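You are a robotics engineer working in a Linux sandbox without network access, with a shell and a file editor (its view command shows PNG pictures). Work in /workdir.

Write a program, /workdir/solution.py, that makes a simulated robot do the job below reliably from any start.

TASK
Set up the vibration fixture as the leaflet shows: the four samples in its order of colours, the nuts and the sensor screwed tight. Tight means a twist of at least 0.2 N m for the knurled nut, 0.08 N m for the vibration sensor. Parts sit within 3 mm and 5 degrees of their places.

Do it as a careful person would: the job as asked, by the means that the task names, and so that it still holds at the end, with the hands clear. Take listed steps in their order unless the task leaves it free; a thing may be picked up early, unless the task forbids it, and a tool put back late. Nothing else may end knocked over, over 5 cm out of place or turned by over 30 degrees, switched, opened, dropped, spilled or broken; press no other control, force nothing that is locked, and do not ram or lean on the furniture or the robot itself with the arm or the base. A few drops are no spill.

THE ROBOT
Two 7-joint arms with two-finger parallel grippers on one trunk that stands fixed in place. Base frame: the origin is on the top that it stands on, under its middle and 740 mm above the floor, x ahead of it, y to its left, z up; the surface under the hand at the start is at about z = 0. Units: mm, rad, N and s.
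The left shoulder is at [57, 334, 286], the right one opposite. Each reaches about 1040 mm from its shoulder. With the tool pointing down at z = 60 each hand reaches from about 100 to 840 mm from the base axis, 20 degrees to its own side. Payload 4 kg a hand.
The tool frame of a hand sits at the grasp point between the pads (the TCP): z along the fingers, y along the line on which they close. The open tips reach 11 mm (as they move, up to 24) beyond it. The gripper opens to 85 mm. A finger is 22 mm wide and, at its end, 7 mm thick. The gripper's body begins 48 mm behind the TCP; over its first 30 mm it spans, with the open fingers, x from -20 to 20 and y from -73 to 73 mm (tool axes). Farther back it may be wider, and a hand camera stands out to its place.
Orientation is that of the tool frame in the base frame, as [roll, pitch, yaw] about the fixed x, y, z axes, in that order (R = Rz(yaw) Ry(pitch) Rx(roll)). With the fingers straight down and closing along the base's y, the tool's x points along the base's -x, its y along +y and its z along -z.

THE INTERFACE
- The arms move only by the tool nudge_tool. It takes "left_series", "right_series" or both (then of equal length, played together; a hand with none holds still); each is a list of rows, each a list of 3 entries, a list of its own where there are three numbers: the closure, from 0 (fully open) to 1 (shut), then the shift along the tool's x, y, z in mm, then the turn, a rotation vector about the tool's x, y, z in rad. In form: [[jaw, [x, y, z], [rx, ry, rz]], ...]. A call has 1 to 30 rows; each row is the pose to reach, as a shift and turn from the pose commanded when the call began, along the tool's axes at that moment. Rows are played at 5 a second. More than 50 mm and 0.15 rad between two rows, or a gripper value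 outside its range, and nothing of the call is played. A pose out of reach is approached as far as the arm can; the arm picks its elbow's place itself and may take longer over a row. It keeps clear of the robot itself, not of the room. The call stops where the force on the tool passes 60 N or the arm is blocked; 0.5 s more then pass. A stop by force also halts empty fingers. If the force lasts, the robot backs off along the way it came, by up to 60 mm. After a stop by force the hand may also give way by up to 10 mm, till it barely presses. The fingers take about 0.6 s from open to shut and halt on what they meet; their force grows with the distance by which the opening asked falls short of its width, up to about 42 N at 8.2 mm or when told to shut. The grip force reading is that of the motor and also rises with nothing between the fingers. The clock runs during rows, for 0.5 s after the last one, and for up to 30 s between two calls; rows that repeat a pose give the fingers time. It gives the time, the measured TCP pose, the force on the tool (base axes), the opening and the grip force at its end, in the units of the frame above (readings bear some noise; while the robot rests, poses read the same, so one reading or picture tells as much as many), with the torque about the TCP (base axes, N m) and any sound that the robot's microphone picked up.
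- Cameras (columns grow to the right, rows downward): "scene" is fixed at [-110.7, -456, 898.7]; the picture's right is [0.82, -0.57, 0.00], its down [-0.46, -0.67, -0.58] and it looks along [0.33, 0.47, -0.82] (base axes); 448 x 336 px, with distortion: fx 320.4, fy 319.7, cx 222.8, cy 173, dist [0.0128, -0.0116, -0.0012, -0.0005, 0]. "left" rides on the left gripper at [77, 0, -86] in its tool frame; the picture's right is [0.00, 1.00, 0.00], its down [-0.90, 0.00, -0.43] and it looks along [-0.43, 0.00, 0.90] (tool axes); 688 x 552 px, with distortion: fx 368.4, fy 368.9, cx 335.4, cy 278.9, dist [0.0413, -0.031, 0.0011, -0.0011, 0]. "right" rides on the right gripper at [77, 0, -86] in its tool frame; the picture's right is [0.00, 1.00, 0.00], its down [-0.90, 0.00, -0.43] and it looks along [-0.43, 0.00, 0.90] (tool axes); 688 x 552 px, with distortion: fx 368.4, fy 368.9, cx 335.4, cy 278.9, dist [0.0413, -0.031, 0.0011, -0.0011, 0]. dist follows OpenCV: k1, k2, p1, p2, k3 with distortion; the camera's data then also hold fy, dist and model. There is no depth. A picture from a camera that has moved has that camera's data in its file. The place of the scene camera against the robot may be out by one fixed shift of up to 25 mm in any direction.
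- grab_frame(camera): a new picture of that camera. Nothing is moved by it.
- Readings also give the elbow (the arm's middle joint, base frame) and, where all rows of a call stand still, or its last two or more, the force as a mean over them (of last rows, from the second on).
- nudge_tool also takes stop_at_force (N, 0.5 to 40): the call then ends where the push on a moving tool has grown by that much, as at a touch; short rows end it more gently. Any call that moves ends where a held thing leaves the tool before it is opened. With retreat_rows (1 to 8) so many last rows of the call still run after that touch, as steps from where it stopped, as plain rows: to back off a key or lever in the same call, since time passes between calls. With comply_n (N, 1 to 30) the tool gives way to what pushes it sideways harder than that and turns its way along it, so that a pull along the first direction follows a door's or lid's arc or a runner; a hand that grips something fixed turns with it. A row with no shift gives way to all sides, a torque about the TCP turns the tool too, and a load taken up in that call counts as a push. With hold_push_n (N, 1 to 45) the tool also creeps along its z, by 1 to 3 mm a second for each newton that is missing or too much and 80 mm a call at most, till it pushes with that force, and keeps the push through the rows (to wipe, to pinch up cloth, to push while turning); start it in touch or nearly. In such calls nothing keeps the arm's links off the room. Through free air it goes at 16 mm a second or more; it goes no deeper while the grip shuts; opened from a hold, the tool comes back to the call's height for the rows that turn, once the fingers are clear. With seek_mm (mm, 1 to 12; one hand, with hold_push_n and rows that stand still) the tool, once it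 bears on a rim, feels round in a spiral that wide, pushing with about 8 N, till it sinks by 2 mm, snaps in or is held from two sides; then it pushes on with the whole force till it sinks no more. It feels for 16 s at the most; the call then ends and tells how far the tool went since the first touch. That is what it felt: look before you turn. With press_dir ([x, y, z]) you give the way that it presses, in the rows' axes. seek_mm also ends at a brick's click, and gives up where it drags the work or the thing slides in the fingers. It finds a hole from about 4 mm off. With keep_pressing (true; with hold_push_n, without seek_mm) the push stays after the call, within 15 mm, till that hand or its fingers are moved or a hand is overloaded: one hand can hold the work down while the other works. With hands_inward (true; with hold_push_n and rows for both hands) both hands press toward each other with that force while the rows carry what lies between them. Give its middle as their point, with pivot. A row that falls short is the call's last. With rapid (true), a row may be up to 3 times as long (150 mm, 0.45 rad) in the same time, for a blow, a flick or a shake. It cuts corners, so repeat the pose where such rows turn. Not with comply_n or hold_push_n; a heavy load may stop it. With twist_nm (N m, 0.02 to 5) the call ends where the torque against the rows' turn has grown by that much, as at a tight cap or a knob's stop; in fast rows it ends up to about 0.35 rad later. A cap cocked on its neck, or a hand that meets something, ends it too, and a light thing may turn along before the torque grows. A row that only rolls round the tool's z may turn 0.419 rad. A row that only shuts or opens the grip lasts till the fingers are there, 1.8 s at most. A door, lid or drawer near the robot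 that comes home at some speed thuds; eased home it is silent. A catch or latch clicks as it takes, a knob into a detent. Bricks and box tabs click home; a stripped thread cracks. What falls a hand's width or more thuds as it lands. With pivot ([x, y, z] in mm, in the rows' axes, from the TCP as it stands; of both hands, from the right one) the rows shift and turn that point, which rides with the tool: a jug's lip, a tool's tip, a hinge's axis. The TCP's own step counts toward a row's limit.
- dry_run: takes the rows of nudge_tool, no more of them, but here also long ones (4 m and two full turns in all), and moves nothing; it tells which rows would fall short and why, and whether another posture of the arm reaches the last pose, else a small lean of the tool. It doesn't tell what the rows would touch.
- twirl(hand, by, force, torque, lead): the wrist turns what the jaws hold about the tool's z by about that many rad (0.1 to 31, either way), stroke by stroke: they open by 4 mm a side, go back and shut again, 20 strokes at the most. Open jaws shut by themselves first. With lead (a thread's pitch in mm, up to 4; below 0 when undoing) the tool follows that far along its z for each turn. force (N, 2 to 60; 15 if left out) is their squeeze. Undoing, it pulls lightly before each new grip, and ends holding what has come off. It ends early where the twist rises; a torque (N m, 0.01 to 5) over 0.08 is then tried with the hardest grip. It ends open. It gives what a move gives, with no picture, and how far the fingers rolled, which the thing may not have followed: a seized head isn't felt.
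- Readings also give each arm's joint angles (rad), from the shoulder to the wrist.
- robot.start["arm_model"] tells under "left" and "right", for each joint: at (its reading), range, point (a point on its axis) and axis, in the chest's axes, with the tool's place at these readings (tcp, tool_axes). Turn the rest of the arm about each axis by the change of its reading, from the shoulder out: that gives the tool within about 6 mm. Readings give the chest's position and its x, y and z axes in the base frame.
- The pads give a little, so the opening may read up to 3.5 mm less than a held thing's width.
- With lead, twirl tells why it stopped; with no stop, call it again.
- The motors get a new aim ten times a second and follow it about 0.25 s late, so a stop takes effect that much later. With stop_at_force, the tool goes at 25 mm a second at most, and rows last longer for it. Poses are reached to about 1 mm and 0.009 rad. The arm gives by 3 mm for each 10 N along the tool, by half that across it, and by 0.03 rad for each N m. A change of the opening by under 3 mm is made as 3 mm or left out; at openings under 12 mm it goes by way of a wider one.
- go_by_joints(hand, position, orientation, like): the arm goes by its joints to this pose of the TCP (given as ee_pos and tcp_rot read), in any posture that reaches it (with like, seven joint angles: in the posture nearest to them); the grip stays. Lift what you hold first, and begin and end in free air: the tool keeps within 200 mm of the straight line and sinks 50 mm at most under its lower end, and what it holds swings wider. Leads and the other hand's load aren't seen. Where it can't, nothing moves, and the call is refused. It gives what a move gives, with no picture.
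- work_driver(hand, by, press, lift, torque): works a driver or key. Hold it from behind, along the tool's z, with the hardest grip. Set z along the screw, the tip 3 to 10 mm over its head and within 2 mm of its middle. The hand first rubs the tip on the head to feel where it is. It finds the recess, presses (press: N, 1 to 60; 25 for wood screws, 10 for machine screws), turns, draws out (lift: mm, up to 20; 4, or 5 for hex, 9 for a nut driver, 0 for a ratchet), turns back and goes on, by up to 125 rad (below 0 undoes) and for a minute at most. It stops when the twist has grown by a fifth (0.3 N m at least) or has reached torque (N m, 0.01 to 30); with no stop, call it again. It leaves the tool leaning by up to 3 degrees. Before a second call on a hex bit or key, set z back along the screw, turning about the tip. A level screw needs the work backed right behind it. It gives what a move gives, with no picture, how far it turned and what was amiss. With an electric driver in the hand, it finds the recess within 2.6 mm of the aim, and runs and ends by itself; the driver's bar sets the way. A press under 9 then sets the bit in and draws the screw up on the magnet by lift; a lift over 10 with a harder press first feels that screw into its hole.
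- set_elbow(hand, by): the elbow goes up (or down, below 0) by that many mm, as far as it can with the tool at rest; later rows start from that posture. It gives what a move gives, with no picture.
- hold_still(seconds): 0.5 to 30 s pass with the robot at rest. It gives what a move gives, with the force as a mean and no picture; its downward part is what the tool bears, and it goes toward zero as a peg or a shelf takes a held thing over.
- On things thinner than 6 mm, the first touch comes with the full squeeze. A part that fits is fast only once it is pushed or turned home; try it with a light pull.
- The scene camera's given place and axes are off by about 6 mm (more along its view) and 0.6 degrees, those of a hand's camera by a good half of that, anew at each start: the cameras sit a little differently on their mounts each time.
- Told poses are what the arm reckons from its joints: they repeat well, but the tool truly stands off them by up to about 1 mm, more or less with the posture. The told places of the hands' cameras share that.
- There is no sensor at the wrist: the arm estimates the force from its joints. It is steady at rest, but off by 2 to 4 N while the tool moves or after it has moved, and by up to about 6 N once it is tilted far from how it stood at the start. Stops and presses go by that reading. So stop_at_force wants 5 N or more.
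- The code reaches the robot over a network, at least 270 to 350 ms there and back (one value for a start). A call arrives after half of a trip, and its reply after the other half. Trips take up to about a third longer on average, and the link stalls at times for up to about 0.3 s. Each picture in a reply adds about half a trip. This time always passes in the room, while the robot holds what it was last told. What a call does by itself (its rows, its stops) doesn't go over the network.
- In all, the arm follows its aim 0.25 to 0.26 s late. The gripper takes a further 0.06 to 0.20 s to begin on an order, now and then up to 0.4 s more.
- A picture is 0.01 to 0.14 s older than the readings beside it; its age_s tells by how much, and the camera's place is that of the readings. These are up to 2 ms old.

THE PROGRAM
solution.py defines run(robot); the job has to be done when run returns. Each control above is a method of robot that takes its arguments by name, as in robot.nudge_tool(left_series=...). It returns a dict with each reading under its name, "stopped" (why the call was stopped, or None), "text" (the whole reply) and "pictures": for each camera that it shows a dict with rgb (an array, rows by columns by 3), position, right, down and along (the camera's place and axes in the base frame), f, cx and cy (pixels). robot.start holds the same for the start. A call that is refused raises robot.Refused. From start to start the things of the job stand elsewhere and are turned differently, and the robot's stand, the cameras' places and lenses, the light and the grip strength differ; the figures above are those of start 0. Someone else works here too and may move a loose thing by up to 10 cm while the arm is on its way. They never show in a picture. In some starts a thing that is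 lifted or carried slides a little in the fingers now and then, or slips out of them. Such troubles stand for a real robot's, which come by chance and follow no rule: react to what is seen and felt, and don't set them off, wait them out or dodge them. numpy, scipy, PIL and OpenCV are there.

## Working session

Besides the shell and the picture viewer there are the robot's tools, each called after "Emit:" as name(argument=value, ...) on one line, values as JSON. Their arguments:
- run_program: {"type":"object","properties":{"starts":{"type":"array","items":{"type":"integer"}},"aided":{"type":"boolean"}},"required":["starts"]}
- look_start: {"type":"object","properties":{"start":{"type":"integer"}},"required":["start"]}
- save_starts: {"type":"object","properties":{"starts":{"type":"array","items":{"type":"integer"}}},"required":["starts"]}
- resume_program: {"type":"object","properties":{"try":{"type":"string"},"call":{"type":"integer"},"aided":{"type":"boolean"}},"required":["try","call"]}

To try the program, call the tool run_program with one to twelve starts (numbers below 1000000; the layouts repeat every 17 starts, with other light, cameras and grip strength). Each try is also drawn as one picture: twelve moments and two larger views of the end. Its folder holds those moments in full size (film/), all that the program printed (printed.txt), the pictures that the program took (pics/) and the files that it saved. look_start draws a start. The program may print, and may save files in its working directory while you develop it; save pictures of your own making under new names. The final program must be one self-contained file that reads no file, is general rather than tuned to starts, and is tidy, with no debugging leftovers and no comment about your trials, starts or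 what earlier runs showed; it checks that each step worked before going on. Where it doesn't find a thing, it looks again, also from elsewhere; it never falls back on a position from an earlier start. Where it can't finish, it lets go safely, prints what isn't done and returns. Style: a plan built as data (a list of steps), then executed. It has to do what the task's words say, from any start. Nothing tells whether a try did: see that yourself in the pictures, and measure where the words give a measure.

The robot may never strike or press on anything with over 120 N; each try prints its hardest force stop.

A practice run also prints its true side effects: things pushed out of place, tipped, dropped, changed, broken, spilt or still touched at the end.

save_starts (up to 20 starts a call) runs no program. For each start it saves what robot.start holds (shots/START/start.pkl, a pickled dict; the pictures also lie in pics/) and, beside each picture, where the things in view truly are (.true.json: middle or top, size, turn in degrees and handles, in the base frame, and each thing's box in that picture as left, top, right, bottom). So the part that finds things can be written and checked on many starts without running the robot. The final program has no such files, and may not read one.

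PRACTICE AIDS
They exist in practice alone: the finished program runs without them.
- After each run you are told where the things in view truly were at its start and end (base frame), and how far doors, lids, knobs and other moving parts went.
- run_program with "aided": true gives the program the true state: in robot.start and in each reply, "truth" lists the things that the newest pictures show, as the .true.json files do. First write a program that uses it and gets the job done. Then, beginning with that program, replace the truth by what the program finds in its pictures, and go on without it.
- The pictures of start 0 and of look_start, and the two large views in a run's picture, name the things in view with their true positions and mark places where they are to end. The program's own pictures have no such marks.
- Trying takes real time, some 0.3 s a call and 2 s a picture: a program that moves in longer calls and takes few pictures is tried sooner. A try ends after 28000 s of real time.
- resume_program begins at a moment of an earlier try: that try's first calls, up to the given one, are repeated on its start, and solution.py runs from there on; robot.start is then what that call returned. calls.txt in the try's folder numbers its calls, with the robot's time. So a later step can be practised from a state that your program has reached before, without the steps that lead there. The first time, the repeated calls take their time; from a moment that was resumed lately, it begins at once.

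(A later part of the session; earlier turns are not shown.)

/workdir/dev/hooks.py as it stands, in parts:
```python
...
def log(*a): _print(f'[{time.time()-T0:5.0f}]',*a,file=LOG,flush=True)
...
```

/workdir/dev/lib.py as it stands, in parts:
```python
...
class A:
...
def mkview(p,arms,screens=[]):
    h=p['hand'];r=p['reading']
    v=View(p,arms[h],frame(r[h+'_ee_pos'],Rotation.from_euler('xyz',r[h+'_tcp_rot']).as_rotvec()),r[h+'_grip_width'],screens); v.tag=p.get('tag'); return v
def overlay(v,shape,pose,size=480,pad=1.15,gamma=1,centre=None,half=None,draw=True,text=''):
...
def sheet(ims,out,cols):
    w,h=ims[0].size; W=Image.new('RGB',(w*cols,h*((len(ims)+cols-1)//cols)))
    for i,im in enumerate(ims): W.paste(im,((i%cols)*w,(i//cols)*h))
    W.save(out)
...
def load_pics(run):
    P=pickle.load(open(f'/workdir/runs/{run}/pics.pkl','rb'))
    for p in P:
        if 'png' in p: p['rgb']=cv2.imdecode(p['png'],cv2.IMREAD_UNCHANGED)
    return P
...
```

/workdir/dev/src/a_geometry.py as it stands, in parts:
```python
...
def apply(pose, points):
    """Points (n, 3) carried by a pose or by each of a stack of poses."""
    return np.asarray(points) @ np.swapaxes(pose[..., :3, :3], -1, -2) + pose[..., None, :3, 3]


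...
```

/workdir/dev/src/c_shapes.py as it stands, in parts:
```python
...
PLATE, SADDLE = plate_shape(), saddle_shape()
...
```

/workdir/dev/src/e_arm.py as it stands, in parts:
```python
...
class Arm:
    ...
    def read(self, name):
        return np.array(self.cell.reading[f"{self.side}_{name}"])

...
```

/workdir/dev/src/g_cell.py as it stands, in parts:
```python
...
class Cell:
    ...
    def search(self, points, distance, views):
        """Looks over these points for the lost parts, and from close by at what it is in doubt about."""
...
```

```bash
cd /workdir; for r in 0 5 6 9; do echo "== $r"; grep -h "DROPPED\|LIES\|HEAP\|PRINT\|> take\|    sure" runs/026_start$r/log.txt | awk '/DROPPED/{f=1} /PRINT OK|PRINT FAILED/{print;f=0} f' | grep -v "    sure" | cut -c9-150 | sed 's/\[(\[.*//' | awk '{printf "%s | ", $0} /PRINT OK|PRINT FAILED/{print ""}' | sed 's/PRINT //g; s/  */ /g' | cut -c1-900; done
```

```text
== 0
DROPPED saddle [ 34.08 -26.62 90.55] | LIES | HEAP saddle 1.10 [ 43. -26. 12.] | HEAP saddle 0.90 [ 43. -26. 12.] | > take right saddle [343. 25. 30.] grip 0 | OK saddle | 
DROPPED red sample [-0.74 58.62 59.65] | LIES | OK red sample | 
DROPPED green sample [ 0.5 -62.93 74.27] | LIES | OK green sample | 
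DROPPED bar [-27.8 -32.7 75.47] | LIES | HEAP bar 1.12 [-24. -28. 38.] | HEAP bar 0.93 [-24. -28. 38.] | > take left bar [256. 345. 6.] grip 0 | OK bar | 
DROPPED nut [-45.5 -46.56 77.04] | LIES | HEAP nut 0.69 [ 55. -40. 7.] | HEAP nut 0.90 [-56. -50. 7.] | Mishap: no hand can get at the nut | HEAP nut 1.06 [-55. -51. 7.] | HEAP nut 0.98 [-57. -51. 8.] | Mishap: no hand can get at the nut | HEAP nut 1.01 [-57. -51. 7.] | HEAP nut 1.01 [-57. -50. 8.] | > take left nut [243. 0. 26.] grip (np.float64(25.3), np.float64(4.3)) | Mishap: the nut is no longer where it was | HEAP nut 1.08 [-57. -51. 7.] | HEAP nut 0.95 [-57. -50. 7.] | > take left nut [243. 1. 25.] grip (np.float64(25.4), np.float64(4.4)) | Mishap: the nut was not between the fingers as it should be | FAILED nut 4 tries have failed | 
DROPPED block [-78.12 -38.16 75. ] | LIES | HEAP block 1.10 [-75. -38. 19.] | HEAP block 0.99 [-75. -38. 18.] | Mishap: no hand can get at the block | HEAP block 1.12 [-75. -37. 19.] | HEAP block 1.08 [-75. -38. 19.] | > take right block [225. 12. 37.] grip (np.float64(49.5), np.float64(0.3)) | > take left block [370. 361. 12.] grip 12 | Mishap: the block is no longer where it was | > take left block [370. 362. 12.] grip 16 | > take left block [ 210. -160. 10.] grip 1 | OK block | 
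DROPPED sensor [-85.43 44.73 57.74] | LIES | OK sensor | 
DROPPED tag [-67.65 -37.83 90.02] | LIES | HEAP tag 0.99 [-66. -54. 16.] | HEAP tag 0.93 [-66. -54. 15.] | > take right tag [234. -4. 33.] grip (np.float64(50.1), 2.2) | Mishap: the tag is no longer where it was | Mishap: no hand can get at the tag | HEAP tag 0.99 [-67. -54. 13.] | HEAP tag 0.88 [-68. -55. 14.] | Mishap: no hand can get at the tag | HEAP tag 1.04 [-68. -54. 15.] | HEAP tag 1.03 [-66. -54. 15.] | > take left tag [234. -4. 33.] grip (np.float64(50.1), 1.2) | Mishap: the tag is no longer where it was | FAILED tag 4 tries have failed | 
== 5
DROPPED saddle [27.27 -2.92 82.22] | LIES [] | HEAP saddle 0.96 [10. 6. 9.] [] | HEAP saddle 1.02 [10. 6. 10.] [] | Mishap: no hand can get at the saddle | > take right saddle [271. 286. 10.] grip 0 | Mishap: the saddle is no longer where it was | Mishap: no hand can get at the saddle | > take right saddle [272. 286. 10.] grip 0 | OK saddle | 
FAILED saddle 4 tries have failed | 
== 6
DROPPED saddle [ 17.9 -12.17 86. ] | LIES | HEAP saddle 1.03 [-20. -23. 11.] | HEAP saddle 0.95 [-20. -22. 10.] | > take right saddle [397. 268. 10.] grip 0 | OK saddle | 
FAILED saddle 4 tries have failed | 
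== 9
DROPPED saddle [32.02 0.16 97.98] | LIES [] | HEAP saddle 0.92 [-15. -3. 10.] [] | HEAP saddle 1.02 [-15. -3. 10.] [] | > take right saddle [314. 298. 10.] grip 0 | OK saddle | 
FAILED saddle 4 tries have failed | 
```

```bash
cd /workdir; cat > dev/t5.py <<'EOF'
exec(open('dev/lib.py').read())
import re
ims=[]
for run in sys.argv[1:]:
    P=load_pics(run); d=pickle.load(open(f'runs/{run}/cell.pkl','rb')); last=None; seen=0
    for l in open(f'runs/{run}/log.txt'):
        m=re.search(r'PIC (\d+)',l)
        if m: last=int(m[1])
        if 'DROPPED' in l: seen=0
        if 'HEAP' in l:
            seen+=1
            if seen==2:
                p=P[last]; a=A(p['hand']); a.mount=p['mount']; v=mkview(p,{p['hand']:a})
                at=apply(d['plate'],[np.array(re.search(r'\[([^]]*)\]',l[9:])[1].split(),float)])[0]
                ims.append(overlay(v,PLATE,d['plate'],size=330,draw=False,centre=at,half=240 if 'saddle' in l or 'bar' in l else 110,text=run[-1]+l[14:50]))
sheet(ims,'dev/m1.png',5)
EOF
python3 dev/t5.py 026_start0 026_start5 026_start6 026_start9
```

```text
(no output)
```

View /workdir/dev/m1.png

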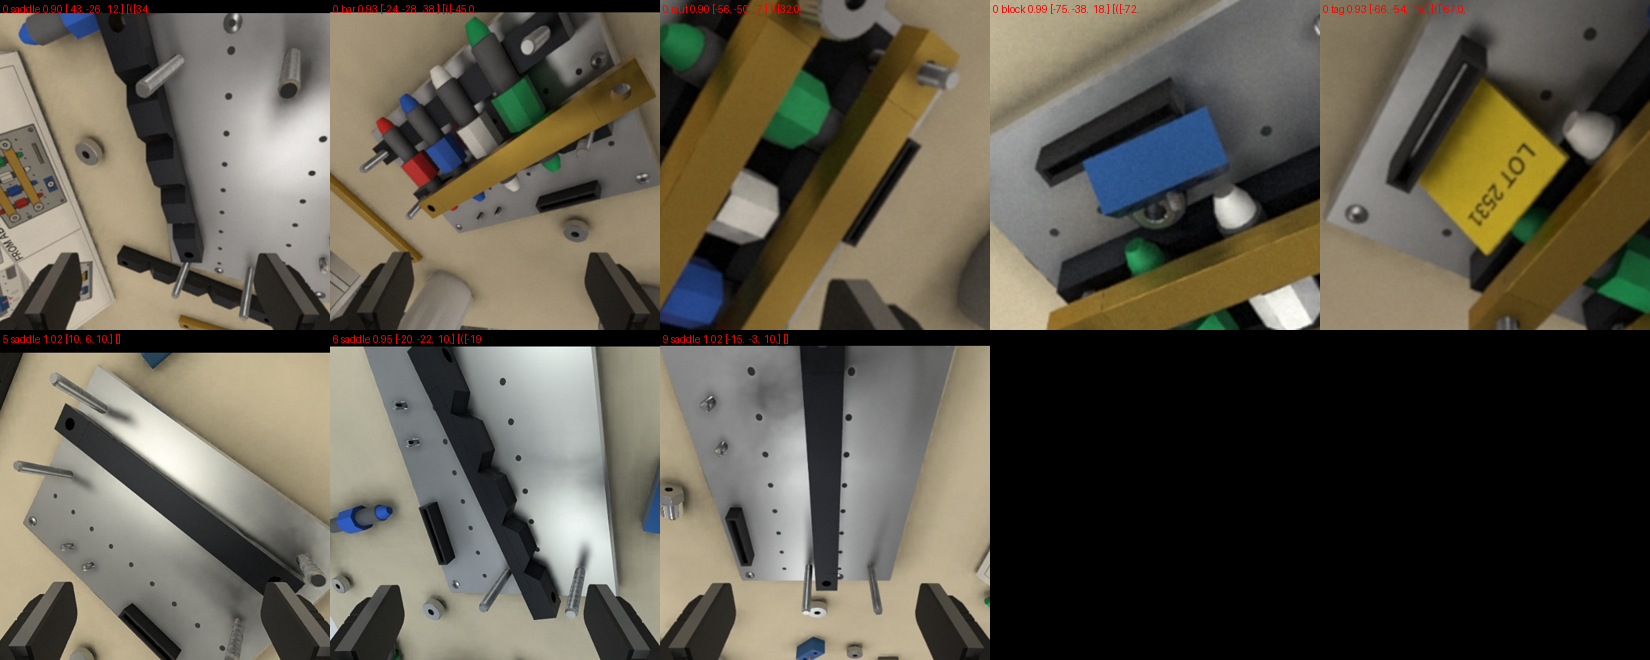

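```bash
cd /workdir; grep -A16 "> take left nut \[243\|> take .* tag \[234\|> take left block \[370. 361" runs/026_start0/log.txt | grep "take\|sure\|fit \|nudge\|PIC" | cut -c9-170 | sed 's/ M \[.*\] w / w /; s/ q \[.*//' | head -64
```

```text
> take left nut [243.   0.  26.] grip (np.float64(25.3), np.float64(4.3))
1150 nudge l9  t=2571 [228.1   2.4 108.3] F [-1.1  0.6  0.4] w 85.3
1151 PIC 252 left
    sure nut 0.00 moved 0.0
    sure nut 0.00 moved 26.7
    sure nut 0.00 moved 22.6
    sure nut 0.00 moved 17.3
    sure nut 0.00 moved 26.7
1153 nudge l18  t=2577 [363.3 -12.3 240.3] F [-0.5  0.3  0.6] w 85.3
1154 PIC 253 left
    fit NUT [-1.22  1.52  0.  ] [ 0.    0.   -0.96] 0.51
    fit NUT [-0.17  1.4   0.  ] [ 0.   -0.   -4.09] 0.42
    fit NUT [0.41 1.49 0.  ] [ 0.    0.   -4.87] 0.26
    fit NUT [7.91 1.6  0.  ] [-0.    0.   -5.27] 0.41
    fit NUT [ 7.43 -0.65  0.  ] [-0.    0.   -6.52] 0.34
    fit NUT [7.2  4.92 0.  ] [0.   0.   8.04] 0.37
    fit NUT [7.46 1.03 0.  ] [0.   0.   3.61] 0.39
> take left nut [243.   1.  25.] grip (np.float64(25.4), np.float64(4.4))
1341 nudge l22  t=3069 [223.1  -0.  118.1] F [-1.6  0.9  0.2] w 85.3
1342 nudge l15  t=3073 [204.4  -2.4 107.9] F [-2.8  1.5  1.2] w 85.3
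1343 PIC 289 left
    fit NUT [-0.13  0.05  0.  ] [0. 0. 0.] 0.69
    sure nut 0.62 moved 0.1
    sure nut 0.00 moved 19.1
    sure nut 0.00 moved 18.1
    sure nut 0.00 moved 12.5
    sure nut 0.00 moved 20.3
1344 nudge l2  t=3075 [204.4  -2.4 108.5] F [-2.7  1.7  1.2] w 40.7 q  
1345 nudge l15 {'stop_at_force': 10.0} t=3079 [222.6  -0.   47. ] F [-1.9  1.4  1.9] w 40.7
1346 PIC 290 left
    fit NUT [ 0.68 -0.2   0.04] [ 0.    0.   -0.04] 0.80
1347 nudge l2  t=3081 [221.9  -0.8  48.4] F [-3.5  1.7  4.8] w 14.8 q  
1348 nudge l2  t=3084 [222.   -0.6  48.5] F [-2.   1.2  0.7] w 40.0 q  
< TROUBLE take the nut was not between the fingers as it should be
> take left block [370. 361.  12.] grip 12
1593 nudge r22  t=3700 [ 298.9 -593.1  372. ] F [-0.6 -1.1 -2.4] w 85.3
1594 nudge r3  t=3701 [ 289.8 -720.   409.9] F [-1.8 -0.1 -1.6] w 85.3 q  
1597 nudge r17  t=3709 [ 378.8 -289.6  409.9] F [-1.3 -0.5 -2.1] w 85.3
1600 nudge r16  t=3721 [ 288.3 -719.5  408.5] F [-1.2  0.6 -2.5] w 85.3
1602 nudge l22  t=3727 [329.4 506.  188.5] F [-0.5  1.3  2.1] w 85.3
1603 nudge l11  t=3730 [349.5 401.2  76.6] F [0.6 1.  2. ] w 85.3
1605 PIC 341 left
    fit BLOCK [-0.6  -1.45  0.  ] [-0.    0.   -3.67] 0.90
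    sure block 0.90 moved 1.6
    fit BLOCK [-0.53  2.18  0.  ] [ 0.    0.   -1.13] 0.44
    sure block 0.68 moved 2.1
> take right tag [234.  -4.  33.] grip (np.float64(50.1), 2.2)
1791 nudge r15  t=4133 [251.   -4.3 110.2] F [-1.3  1.  -1.6] w 85.3
1792 PIC 383 right
    fit TAG [ 0.29 -1.58  0.  ] [-0.   -0.   -0.13] 0.68
    sure tag 0.92 moved 1.6
    fit TAG [-0.67 -1.84  0.  ] [  0.     0.   -10.88] 0.38
    sure tag 0.50 moved 11.3
    sure tag 0.00 moved 31.6
< TROUBLE take the tag is no longer where it was
1793 nudge r4 {'stop_at_force': 15} t=4136 [250.9  -5.1 130.5] F [-0.9 -0.8 -2.1] w 85.3 q  
1794 nudge r4  t=4138 [271.9  -4.6 170.2] F [-1.6  0.4 -3.2] w 85.3 q  
1796 nudge r11  t=4146 [261.2 307.3 320.3] F [-1.1 -0.8 -2.6] w 85.3
1797 PIC 384 right
> take left tag [234.  -4.  33.] grip (np.float64(50.1), 1.2)
2123 nudge l7  t=4965 [198.3  -3.6 110.2] F [-1.4  1.5  0.6] w 85.3
2124 PIC 450 left
    fit TAG [-0.67 -0.93  0.  ] [0.   0.   0.51] 0.71
    sure tag 0.94 moved 1.2
```

```bash
cd /workdir && ls && ls dev dev/src && wc -l dev/src/*.py && cat dev/build.sh
```

```text
dev
pics
runs
shots
solution.py
start0
dev:
base.py
build.sh
cal0.pkl
cal0.py
ed.py
ev_bars.py
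ev_drops.py
ev_empty.py
ev_plan.py
ev_plate.py
ev_samples.py
ev_samples2.py
ev_spot.py
ev_tight.py
g0.py
heap.py
heap_lib.py
hooks.py
lefts.png
lib.py
lint.py
m1.png
m2.png
m3.png
mont.py
resume.py
resume_data.py
scenes.png
sf.py
sf2.py
solution_024.py
src
src_013b
src_016
src_023
t.py
t2.py
t3.py
t4.py
t5.py
t6.py
t7.py
t8.py
tab.py
tl.py
x_bias.py
x_heap.py
x_onplate.py
x_rare.py
x_steps.py
x_survey.py

dev/src:
a_geometry.py
b_body.py
c_shapes.py
d_vision.py
e_arm.py
f_parts.py
g_cell.py
h_handling.py
i_job.py
   185 dev/src/a_geometry.py
   133 dev/src/b_body.py
   158 dev/src/c_shapes.py
   409 dev/src/d_vision.py
   287 dev/src/e_arm.py
   161 dev/src/f_parts.py
   279 dev/src/g_cell.py
   279 dev/src/h_handling.py
   356 dev/src/i_job.py
  2247 total
#!/bin/bash
# usage: build.sh [extra files]
cd /workdir; cat dev/src/*.py "$@" > solution.py; python3 -c "import ast;ast.parse(open('solution.py').read())" && wc -l solution.py
```

```bash
cd /workdir && cat dev/src/f_parts.py dev/src/h_handling.py
```

```text
# ---------------------------------------------------------------------------------------------
# The parts
# ---------------------------------------------------------------------------------------------

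@dataclass(eq=False)
class Grip:
    hold: np.ndarray            # the part's pose in the tool frame
    width: float
    cost: float
    fits: bool                  # the other grips serve only to turn the part or bring it to a better place


@dataclass(eq=False)
class Part:
    name: str
    shape: Shape
    look: str                   # the material that gives it away
    rests: list                 # the ways in which it can lie on the table, the usual one first
    likes: np.ndarray           # the turns that leave it the same
    grips: list
    seen_as: Shape = None       # its shape together with what it stands in
    mark: Shape = None          # the little that tells its top from its bottom
    slack: float = 6.0          # how far it may slide in the fingers and still be fitted
    pose: np.ndarray = None     # None while it is lost or in a hand
    last_seen: np.ndarray = None
    doubtful: bool = False
    handled: bool = False       # if so, it may have come to lie in any way
    fitted: bool = False

    def __post_init__(self):
        self.seen_as = self.seen_as or self.shape

    def boxes(self):
        return placed(self.pose, self.seen_as.boxes)

    def lose(self):
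        self.pose, self.last_seen, self.fitted = None, origin(self.pose), False

    def likely_rests(self):
        return self.rests if self.handled else self.rests[:1]

    def turns(self, rest):
        """Turns about the vertical, close enough to find the part, till it looks the same again."""
        upright = sum((rest @ like @ inv(rest))[2, 2] > 0.99 for like in self.likes)
        radius = norm(self.shape.corners @ rest[:2, :3].T, axis=1).max()
        return np.arange(0, 2 * PI / upright, min(10 / radius, 0.5))


def lying(shape, *turns):
    return [shift(z=-apply(turn, shape.corners)[:, 2].min()) @ turn for turn in turns]


def both(first, second):
    return (first[:, None] @ second).reshape(-1, 4, 4)


def from_above(width, floor, pitches, at=0.0, turn=np.eye(4), cost=0.0, fits=False, roll=0.0):
    """Grips across y on the part, turned so, with the finger tips at x = `at` and down to z = `floor`."""
    tips = [about(x=roll) @ shift(at + 5 * np.sin(pitch), 0, floor + 11 * abs(np.sin(pitch))) @ pointing_down(0, pitch)
            for pitch in pitches]
    return [Grip(shift(z=tip_reach(width)) @ inv(tip) @ turn, width, cost + pitch ** 2 + 3 * abs(roll), fits)
            for tip, pitch in zip(tips, pitches)]


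ASIDE = about(z=PI / 2)
SLANTS = (-0.8, -0.55, -0.3, 0.3, 0.55, 0.8)
THIN = 3.0      # a part whose middle lies lower than this is caught only by the corners of tips that skim the table


def pinches(part):
    """Grips that serve to fetch a part out of an awkward place: all in which the pads meet it opposite each other."""
    grips, height = [], origin(part.pose)[2]
    pose = about(z=-heading(part.pose)) @ moved_to(part.pose, (0, 0, height))
    pitches = (-0.5, 0, 0.5) if height > THIN else (-0.7, -0.4, 0.4, 0.7)
    for turn, at in itertools.product(round_about(24), (-12, -6, 0, 6, 12)):
        points = apply(turn @ pose, part.shape.edges[:, :3])
        along, across = points[np.abs(points[:, 0] - at) < 10.5, :2].T
        if len(across) and 0.8 * np.ptp(points[:, 1]) < np.ptp(across) < 60:
            width, middle = np.ptp(across), (across.min() + across.max()) / 2
            first, second = along[across < across.min() + 0.7], along[across > across.max() - 0.7]
            overlap = min(first.max(), second.max()) - max(first.min(), second.min())
            if overlap > -0.25 * width:
                grips += from_above(width, max(1.1, height - 6), pitches, at, shift(y=-middle) @ turn @ pose,
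                                    3 - min(overlap, 9) / 3 + abs(at) / 6)
    return grips


def beam_grips(floor):
    """With the hand leaning a little, its camera sees the hole at the near end."""
    return (from_above(22, floor, [-0.25], fits=True) + from_above(22, floor, [-0.45], cost=1, fits=True)
            + from_above(22, floor, (-0.7, 0, 0.3, 0.6))
            + [grip for at in (-42, 42) for grip in from_above(22, floor, (-0.4, 0, 0.4), at, cost=2)])


def saddle():
    rests = lying(SADDLE, about(), about(x=PI / 2), about(x=PI))
    return Part("saddle", SADDLE, "black", rests, round_about(2), beam_grips(-7))


def bar():
    rests = lying(BAR, about(), about(x=PI / 2))
    return Part("bar", BAR, "gold", rests, both(round_about(2), round_about(2, (1, 0, 0))), beam_grips(-4))


def sample(colour):
    """If it lies close along the plate, it is taken by an end, or lengthwise by the top of its collar."""
    shape = sample_shape(colour)
    grips = from_above(27, -6.5, (-0.25, 0, 0.25), fits=True) + from_above(27, -10, (-0.8, -0.5, 0.5, 0.8))
    grips += from_above(26, 9.8, [0], turn=ASIDE, cost=5)
    for end, roll in itertools.product((1, -1), (0, -0.4, 0.4)):
        grips += from_above(18, -6, (-0.3 * end, 0, 0.4 * end), 32 * end, cost=2, roll=roll)
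        grips += from_above(18, -8, (-0.6 * end, -0.9 * end), 42 * end, cost=2, roll=roll)
    return Part(f"{colour} sample", shape, colour, lying(shape, about()),
                both(round_about(2), round_about(8, (1, 0, 0))), grips)


def nut():
    grips = from_above(25.8, -4, [0], fits=True) + from_above(25.8, -5.5, SLANTS)
    grips += from_above(25.8, -5, (-0.8, 0, 0.8), turn=about(x=PI), cost=1)
    rests = lying(NUT, about(), about(y=0.82), LENGTHWISE, about(x=PI))
    return Part("nut", NUT, "steel", rests, round_about(24), grips, mark=NUT_BOSS)


def block():
    steep = (*SLANTS, -1.0, -1.15)
    grips = (from_above(24, -4, (-0.25, 0), fits=True) + from_above(46, -5, (-0.25, 0), turn=ASIDE, cost=1, fits=True)
             + from_above(24, -7.5, steep) + from_above(46, -7.5, steep, turn=ASIDE))
    rests = lying(BLOCK, about(), about(x=PI / 2), LENGTHWISE, about(x=PI - 0.63), about(x=PI))
    return Part("block", BLOCK, "blue", rests, round_about(2), grips, mark=BLOCK_STUD)


def sensor():
    """It is stood up in a slanted grip from the connector's end, and screwed on in a grip along its axis."""
    grips = from_above(18, -3, [0], fits=True)
    for camera_side in round_about(2):
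        for lean in (0.6, PI / 4, PI / 2 - 0.6):
            height = 11 * np.sin(lean) - 7.7
            tips = shift(-height / np.tan(lean), 0, height) @ pointing_down(0, -lean) @ camera_side
            grips.append(Grip(shift(z=tip_reach(18)) @ inv(tips) @ LENGTHWISE, 18, 0.0, False))
        turn = camera_side @ shift(-8.5) @ LENGTHWISE
        grips += from_above(18, -6, (-0.3, 0, 0.3), turn=turn)
        grips += from_above(32.5, -7, (0, *SLANTS), turn=camera_side @ ASIDE @ shift(-3.25) @ LENGTHWISE, cost=2)
        grips += from_above(22, -7, SLANTS, turn=camera_side @ shift(3) @ LENGTHWISE, cost=3)
    return Part("sensor", SENSOR, "steel", lying(SENSOR, LENGTHWISE, about()), round_about(6), grips)


def tag():
    """If it has fallen flat, it is stood up in a slanted grip on its side edges."""
    flat = about(x=PI / 2)
    grips = from_above(3, 2, (-0.25, 0), fits=True) + from_above(3, -2, (-0.8, -0.5, 0.3, 0.6), cost=1, fits=True)
    grips += from_above(50, -1.4, (-0.8, -1.0), 14, ASIDE @ flat, cost=1, fits=True)
    rests = [shift(z=30.5), *lying(TAG, flat)]
    return Part("tag", TAG, "yellow", rests, round_about(2), grips, TAG_IN_HOLDER, LETTERING, 12.0)


def all_parts():
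    """In the order in which they are told apart: the plainest to see first."""
    return [*map(sample, ("red", "green", "blue")), bar(), bar(), saddle(), saddle(), sample("white"), block(), tag(),
            nut(), nut(), nut(), nut(), sensor()]


# ---------------------------------------------------------------------------------------------
# Choosing grips
# ---------------------------------------------------------------------------------------------

Reach = namedtuple("Reach", "cost like opening")
Reach.__doc__ = "How an arm gets at a part in some grip: the turn of the part that it counts on, and how wide it opens."
Move = namedtuple("Move", "cost arm grip stop", defaults=(np.inf, None, None, None))
Move.__doc__ = "A way to take a part, with the pose to put it down in if it can't go to its seat at once."
REGRIP_COST = 6.0


def way_out(tool):
    """From a part on the table: straight up, then back along the fingers."""
    return [tool, shift(z=20) @ tool, shift(z=20) @ tool @ shift(z=-45)]


def reaches(arm, part, pose, grips, way, things, margins):
    """The best Reach for each of the grips in which the arm can follow its way from the part at this pose."""
    things, found = things + arm.robot_around(), {}
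    open_centres, open_radii = hand_balls(FULL_OPENING)
    for grip in grips:
        tools = pose @ part.likes @ inv(grip.hold)
        hands = [hand_balls(grip.width + margin) for margin in margins]
        usable = (tools[:, 2, 2] < -0.38) & ((apply(tools, hands[-1][0])[..., 2] - hands[-1][1]).min(1) > 1)
        if not usable.any():
            continue
        likes, tools = part.likes[usable], tools[usable]
        ways = np.stack(way(tools), 1)
        cost = grip.cost + 0.15 * arm.roll_to(tools) + arm.strain(ways.reshape(-1, 4, 4)).reshape(len(tools), -1).max(1)
        for tool in arm.failed:
            near = inv(tool) @ tools
            cost += (norm(origin(near), axis=1) < 35) * (2 + 3 * (norm(turn_of(near), axis=1) < 0.3))
        dense = np.concatenate((ways, (ways[:, 1:] + ways[:, :-1]) / 2), 1)
        when_open = clearance(apply(ways[:, -1], open_centres), open_radii, things, 12.0) - 3
        for extra, (margin, (centres, radii)) in enumerate(zip(margins, hands)):
            balls = apply(dense, centres)
            room = np.minimum(clearance(balls, radii, things, 9.0).min(1), when_open)
            clear = (room > 1.5) & ((balls[..., 2] - radii).min((1, 2)) > 1)
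            total = np.where(clear, cost + extra + 3 * (1 - room / 9) ** 2, np.inf)
            if total.min() < (found[grip].cost if grip in found else np.inf):
                found[grip] = Reach(total.min(), likes[total.argmin()], grip.width + margin)
    return found


def on_table(arm, part, pose, grips):
    return reaches(arm, part, pose, grips, way_out, arm.cell.obstacles(but=[part]), (15, 8))


def at_seat(arm, part, seat):
    """The grips that fit a part are made to pass close by the samples, so these are left out of account."""
    samples = [other for other in arm.cell.parts if other.fitted and "sample" in other.name]
    return reaches(arm, part, arm.cell.plate @ seat.pose, [grip for grip in part.grips if grip.fits], seat.way,
                   arm.cell.obstacles(but=[part, *samples]), (5,))


def cheapest(starts, ends):
    """The best Move between two places, from the arms' reaches at each."""
    moves = [Move(starts[arm][grip].cost + ends[arm][grip].cost + 0.7 * (arm is not arm.cell.working), arm, grip)
             for arm in starts for grip in starts[arm] if grip in ends[arm]]
    return min(moves, key=lambda move: move.cost, default=Move())


def free_poses(cell, part, rests):
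    """For one open place on the table after another, the ways in which the part could lie there."""
    points, things = cell.table_points(), cell.obstacles(but=[part]) + MAST + column("left") + column("right")
    room = clearance(points[:, None], 0.0, things, 200.0)
    cost = norm(points - origin(cell.plate), axis=1) - 4 * room.clip(max=110) + 2 * (190 - points[:, 0]).clip(0)
    cost[(room < 40) | ~cell.on_table(points, part.shape.radius + 60)] = np.inf
    while np.isfinite(cost.min()):
        spot = points[cost.argmin()]
        poses = [shift(*spot[:2]) @ about(z=yaw) @ rest for rest in rests
                 for yaw in part.turns(rest)[::1 + len(part.turns(rest)) // 7]]
        yield [pose for pose in poses if clearance(apply(pose, part.shape.skin), 0.0, things) > 15]
        cost[norm(points - spot, axis=1) < 90] = np.inf


def by_stops(cell, part, starts, ends):
    """The first Move of the best way to the seat on which the part is put down and taken anew, up to three times."""
    grips = {arm: {*sorted(found, key=lambda grip: found[grip].cost)[:4], *ends[arm],
                   *(grip for grip in part.grips if grip.cost < 1 or part.handled and grip.cost < 2)}
             for arm, found in starts.items()}
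    rests = [rest for rest in part.rests if origin(rest)[2] < 30]
    poses, stops, best = [], [], Move()
    for count, more in enumerate(itertools.islice(free_poses(cell, part, rests), 12), 1):
        poses += more
        stops += [{arm: on_table(arm, part, pose, grips[arm]) for arm in starts} for pose in more]
        onward = np.array([cheapest(stop, ends).cost for stop in stops])
        hops = np.array([[cheapest(stop, other).cost for other in stops] for stop in stops]) + REGRIP_COST
        for _ in range(2 * bool(stops)):
            onward = np.minimum(onward, (hops + onward).min(1))
        for pose, stop, rest_of_way in zip(poses, stops, onward):
            move = cheapest(starts, stop)
            if move.cost + REGRIP_COST + rest_of_way < best.cost:
                best = move._replace(cost=move.cost + REGRIP_COST + rest_of_way, stop=pose)
        if count >= 2 and best.cost < 5 * count:
            break
    return best


def next_move(cell, seat):
    """The part to take for this seat, and how."""
    parts = cell.at_hand(seat.kind)
    for awkward in (False, True):
        options = []
        for part in parts:
            grips = pinches(part) if awkward else part.grips
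            starts = {arm: on_table(arm, part, part.pose, grips) for arm in cell.arms.values()}
            ends = {arm: at_seat(arm, part, seat) for arm in starts}
            if any(starts.values()) and any(ends.values()):
                options.append((cheapest(starts, ends), part, starts, ends))
        for move, part, starts, ends in sorted(options, key=lambda option: option[0].cost):
            if move.cost > REGRIP_COST + 5:
                move = min(move, by_stops(cell, part, starts, ends), key=lambda move: move.cost)
            if move.arm:
                return part, move
    for part in parts:
        part.pose = None
    raise NoWay(f"no hand can get at the {seat.kind}")


# ---------------------------------------------------------------------------------------------
# Taking parts and putting them down
# ---------------------------------------------------------------------------------------------

TOUCH = 7.0


def holds(arm, grip):
    return -4.5 < arm.opening - grip.width < 2.5


def look_at_load(arm):
    """Finds how the held part sits in the fingers now, and gives the view. One picture tells the distance poorly,
    so the part is taken either to have kept its height or to have slid straight down."""
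    if not holds(arm, arm.grip):
        raise Trouble(f"the {arm.load.name} does not sit in the fingers")
    view = arm.look()
    axes, known = about(z=station(view.tool)[3])[:3, :3], view.tool @ arm.hold
    fitted = partial(fit_edges, [view], arm.load.shape, axes=axes)
    pose, support = fitted(known, (1.0, 0.5, 0.1, 0.004, 0.02, 0.008))
    merit = support - 0.04 * norm(origin(pose) - origin(known))
    slips = [(0, 0), *itertools.product((4, 9), (0, -0.1, 0.1))][:None if merit < 0.63 else 1]
    slid, slid_support = max((fitted(moved_to(frame(turn=pitch * axes[:, 1]) @ known, origin(known) - (0, 0, drop)),
                                     (0.2, 0.5, 2.5, 0.004, 0.04, 0.008)) for drop, pitch in slips),
                             key=lambda one: one[1])
    if origin(slid)[2] < origin(known)[2] - 1.5 and slid_support > merit - 0.03:
        pose, support = fitted(slid, (1.0, 0.5, 0.1, 0.004, 0.02, 0.008))
    if support < 0.4:
        raise Trouble(f"the {arm.load.name} can't be made out in the fingers")
    arm.hold = inv(view.tool) @ pose
    return view


def approach(arm, part, grip):
    """Brings the hand over the part and makes sure of its pose. Gives the grip's pose and the opening for it."""
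    cell = arm.cell
    for _ in range(3):
        reach = on_table(arm, part, part.pose, [grip]).get(grip)
        if reach is None:
            raise Trouble(f"the {part.name} can't be taken as planned")
        low, above, hover = way_out(part.pose @ reach.like @ inv(grip.hold))
        arm.travel(hover, above, low)
        view, known = arm.look(), cell.lost()
        cell.review(view, part)
        if cell.lost() != known:
            cell.search_nearby([view])
        if part.pose is None:
            break
        tool = min(part.pose @ part.likes @ inv(grip.hold), key=lambda tool: gap(tool, low)[1])
        if gap(tool, low)[0] > 15:
            break
        if gap(tool, low)[1] < 0.3 and gap(arm.tool, hover)[0] < 5:
            return tool, reach.opening
    raise Trouble(f"the {part.name} is no longer where it was")


def take(arm, part, grip):
    tool, opening = approach(arm, part, grip)
    low, above, hover = way_out(tool)
    arm.set_opening(opening)
    deeper = shift(z=-1.0 if origin(part.pose)[2] < THIN else 0.0)
    blocked = arm.line(hover, above, deeper @ low, step=5.0, stop_at_force=TOUCH + 3)
    view = arm.look()
    pose, support = fit_edges([view], part.seen_as, part.pose, (1.5, 1.5, 0.2, 0, 0, 0.015))
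    offset = origin(inv(view.tool) @ (pose if support > 0.45 else part.pose)) - origin(grip.hold)
    behind_mast = hidden(view.eye, origin(part.pose)[None], MAST, 3.0).all()
    if not blocked and (support > 0.45 or behind_mast) and norm(offset) < 5:
        arm.set_opening(0)
    if arm.closure < 1 or not holds(arm, grip):
        arm.set_opening(opening)
        arm.failed.append(low)
        part.lose()
        raise Trouble(f"the {part.name} was not between the fingers as it should be")
    if part.seen_as is not part.shape:
        arm.cell.holder, part.seen_as = part.pose, part.shape
    arm.load, arm.grip, arm.hold = part, grip, shift(*offset * (1, 0, 1)) @ grip.hold
    part.pose, part.handled = None, True
    arm.line(above, hover, step=12.0)
    look_at_load(arm)


def let_go(arm, opening):
    part, arm.load = arm.load, None
    part.pose = arm.tool @ arm.hold
    arm.set_opening(opening)


def back_off(arm):
    """Takes the hand away from whatever it is at, and opens it."""
    if origin(arm.tool)[2] < 125:
        if arm.opening > FULL_OPENING * (1 - arm.closure) + 1.5:
            arm.set_opening(arm.opening + 6)
        _, above, hover = way_out(arm.aim)
        with suppress(NoWay):
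            if arm.line(above, step=5.0, stop_at_force=15):
                raise Trouble(f"the {arm.side} hand is caught")
            arm.line(hover, step=12.0)
    if arm.closure:
        arm.set_opening(FULL_OPENING)


def put_down(arm, pose):
    part, grip = arm.load, arm.grip
    reach = on_table(arm, part, pose, [grip]).get(grip)
    if reach is None:
        raise NoWay(f"the {part.name} can't be put down as planned")
    arm.travel(*way_out(pose @ reach.like @ inv(arm.hold))[::-1])
    with suppress(Trouble):
        look_at_load(arm)
    low, above, hover = way_out(pose @ reach.like @ inv(arm.hold))
    arm.line(hover, above, shift(z=-2) @ low, step=5.0, stop_at_force=TOUCH)
    let_go(arm, reach.opening)
    part.pose = pose
    back_off(arm)


def put_aside(arm):
    """Puts the held part down on the first open place where that can be done, if there is one."""
    part = arm.load
    for rests in (part.rests[:1], part.rests[1:]):
        for poses in itertools.islice(free_poses(arm.cell, part, [rest for rest in rests if origin(rest)[2] < 30]), 8):
            found = [(reach.cost, pose) for pose in poses for reach in on_table(arm, part, pose, [arm.grip]).values()]
            if found:
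                with suppress(NoWay):
                    return put_down(arm, min(found, key=lambda one: one[0])[1])


def fetch(cell, seat):
    """Gets a part for the seat into a hand, in a grip in which it can be fitted. Gives the arm."""
    for arm in cell.arms.values():
        if arm.load is not None:
            if not arm.grip.fits:
                raise NoWay(f"there is no place to put the {arm.load.name} down")
            return arm
    for _ in range(4):
        if any(part.last_seen is not None for part in cell.lost()):
            cell.search_nearby()
        part, move = next_move(cell, seat)
        take(move.arm, part, move.grip)
        if move.stop is None:
            return move.arm
        put_down(move.arm, move.stop)
    raise Trouble(f"the {seat.kind} does not come into a good grip")


def recover(cell):
    """After a mishap: takes the hands clear, and empties them if that can be done."""
    for arm in cell.arms.values():
        if arm.load is not None:
            arm.set_opening(0)
            if arm.opening < 1.5:
                arm.load.last_seen, arm.load = origin(arm.tool @ arm.hold), None
            else:
                arm.rise(130)
                put_aside(arm)
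        if arm is cell.working and arm.load is None:
            back_off(arm)
```

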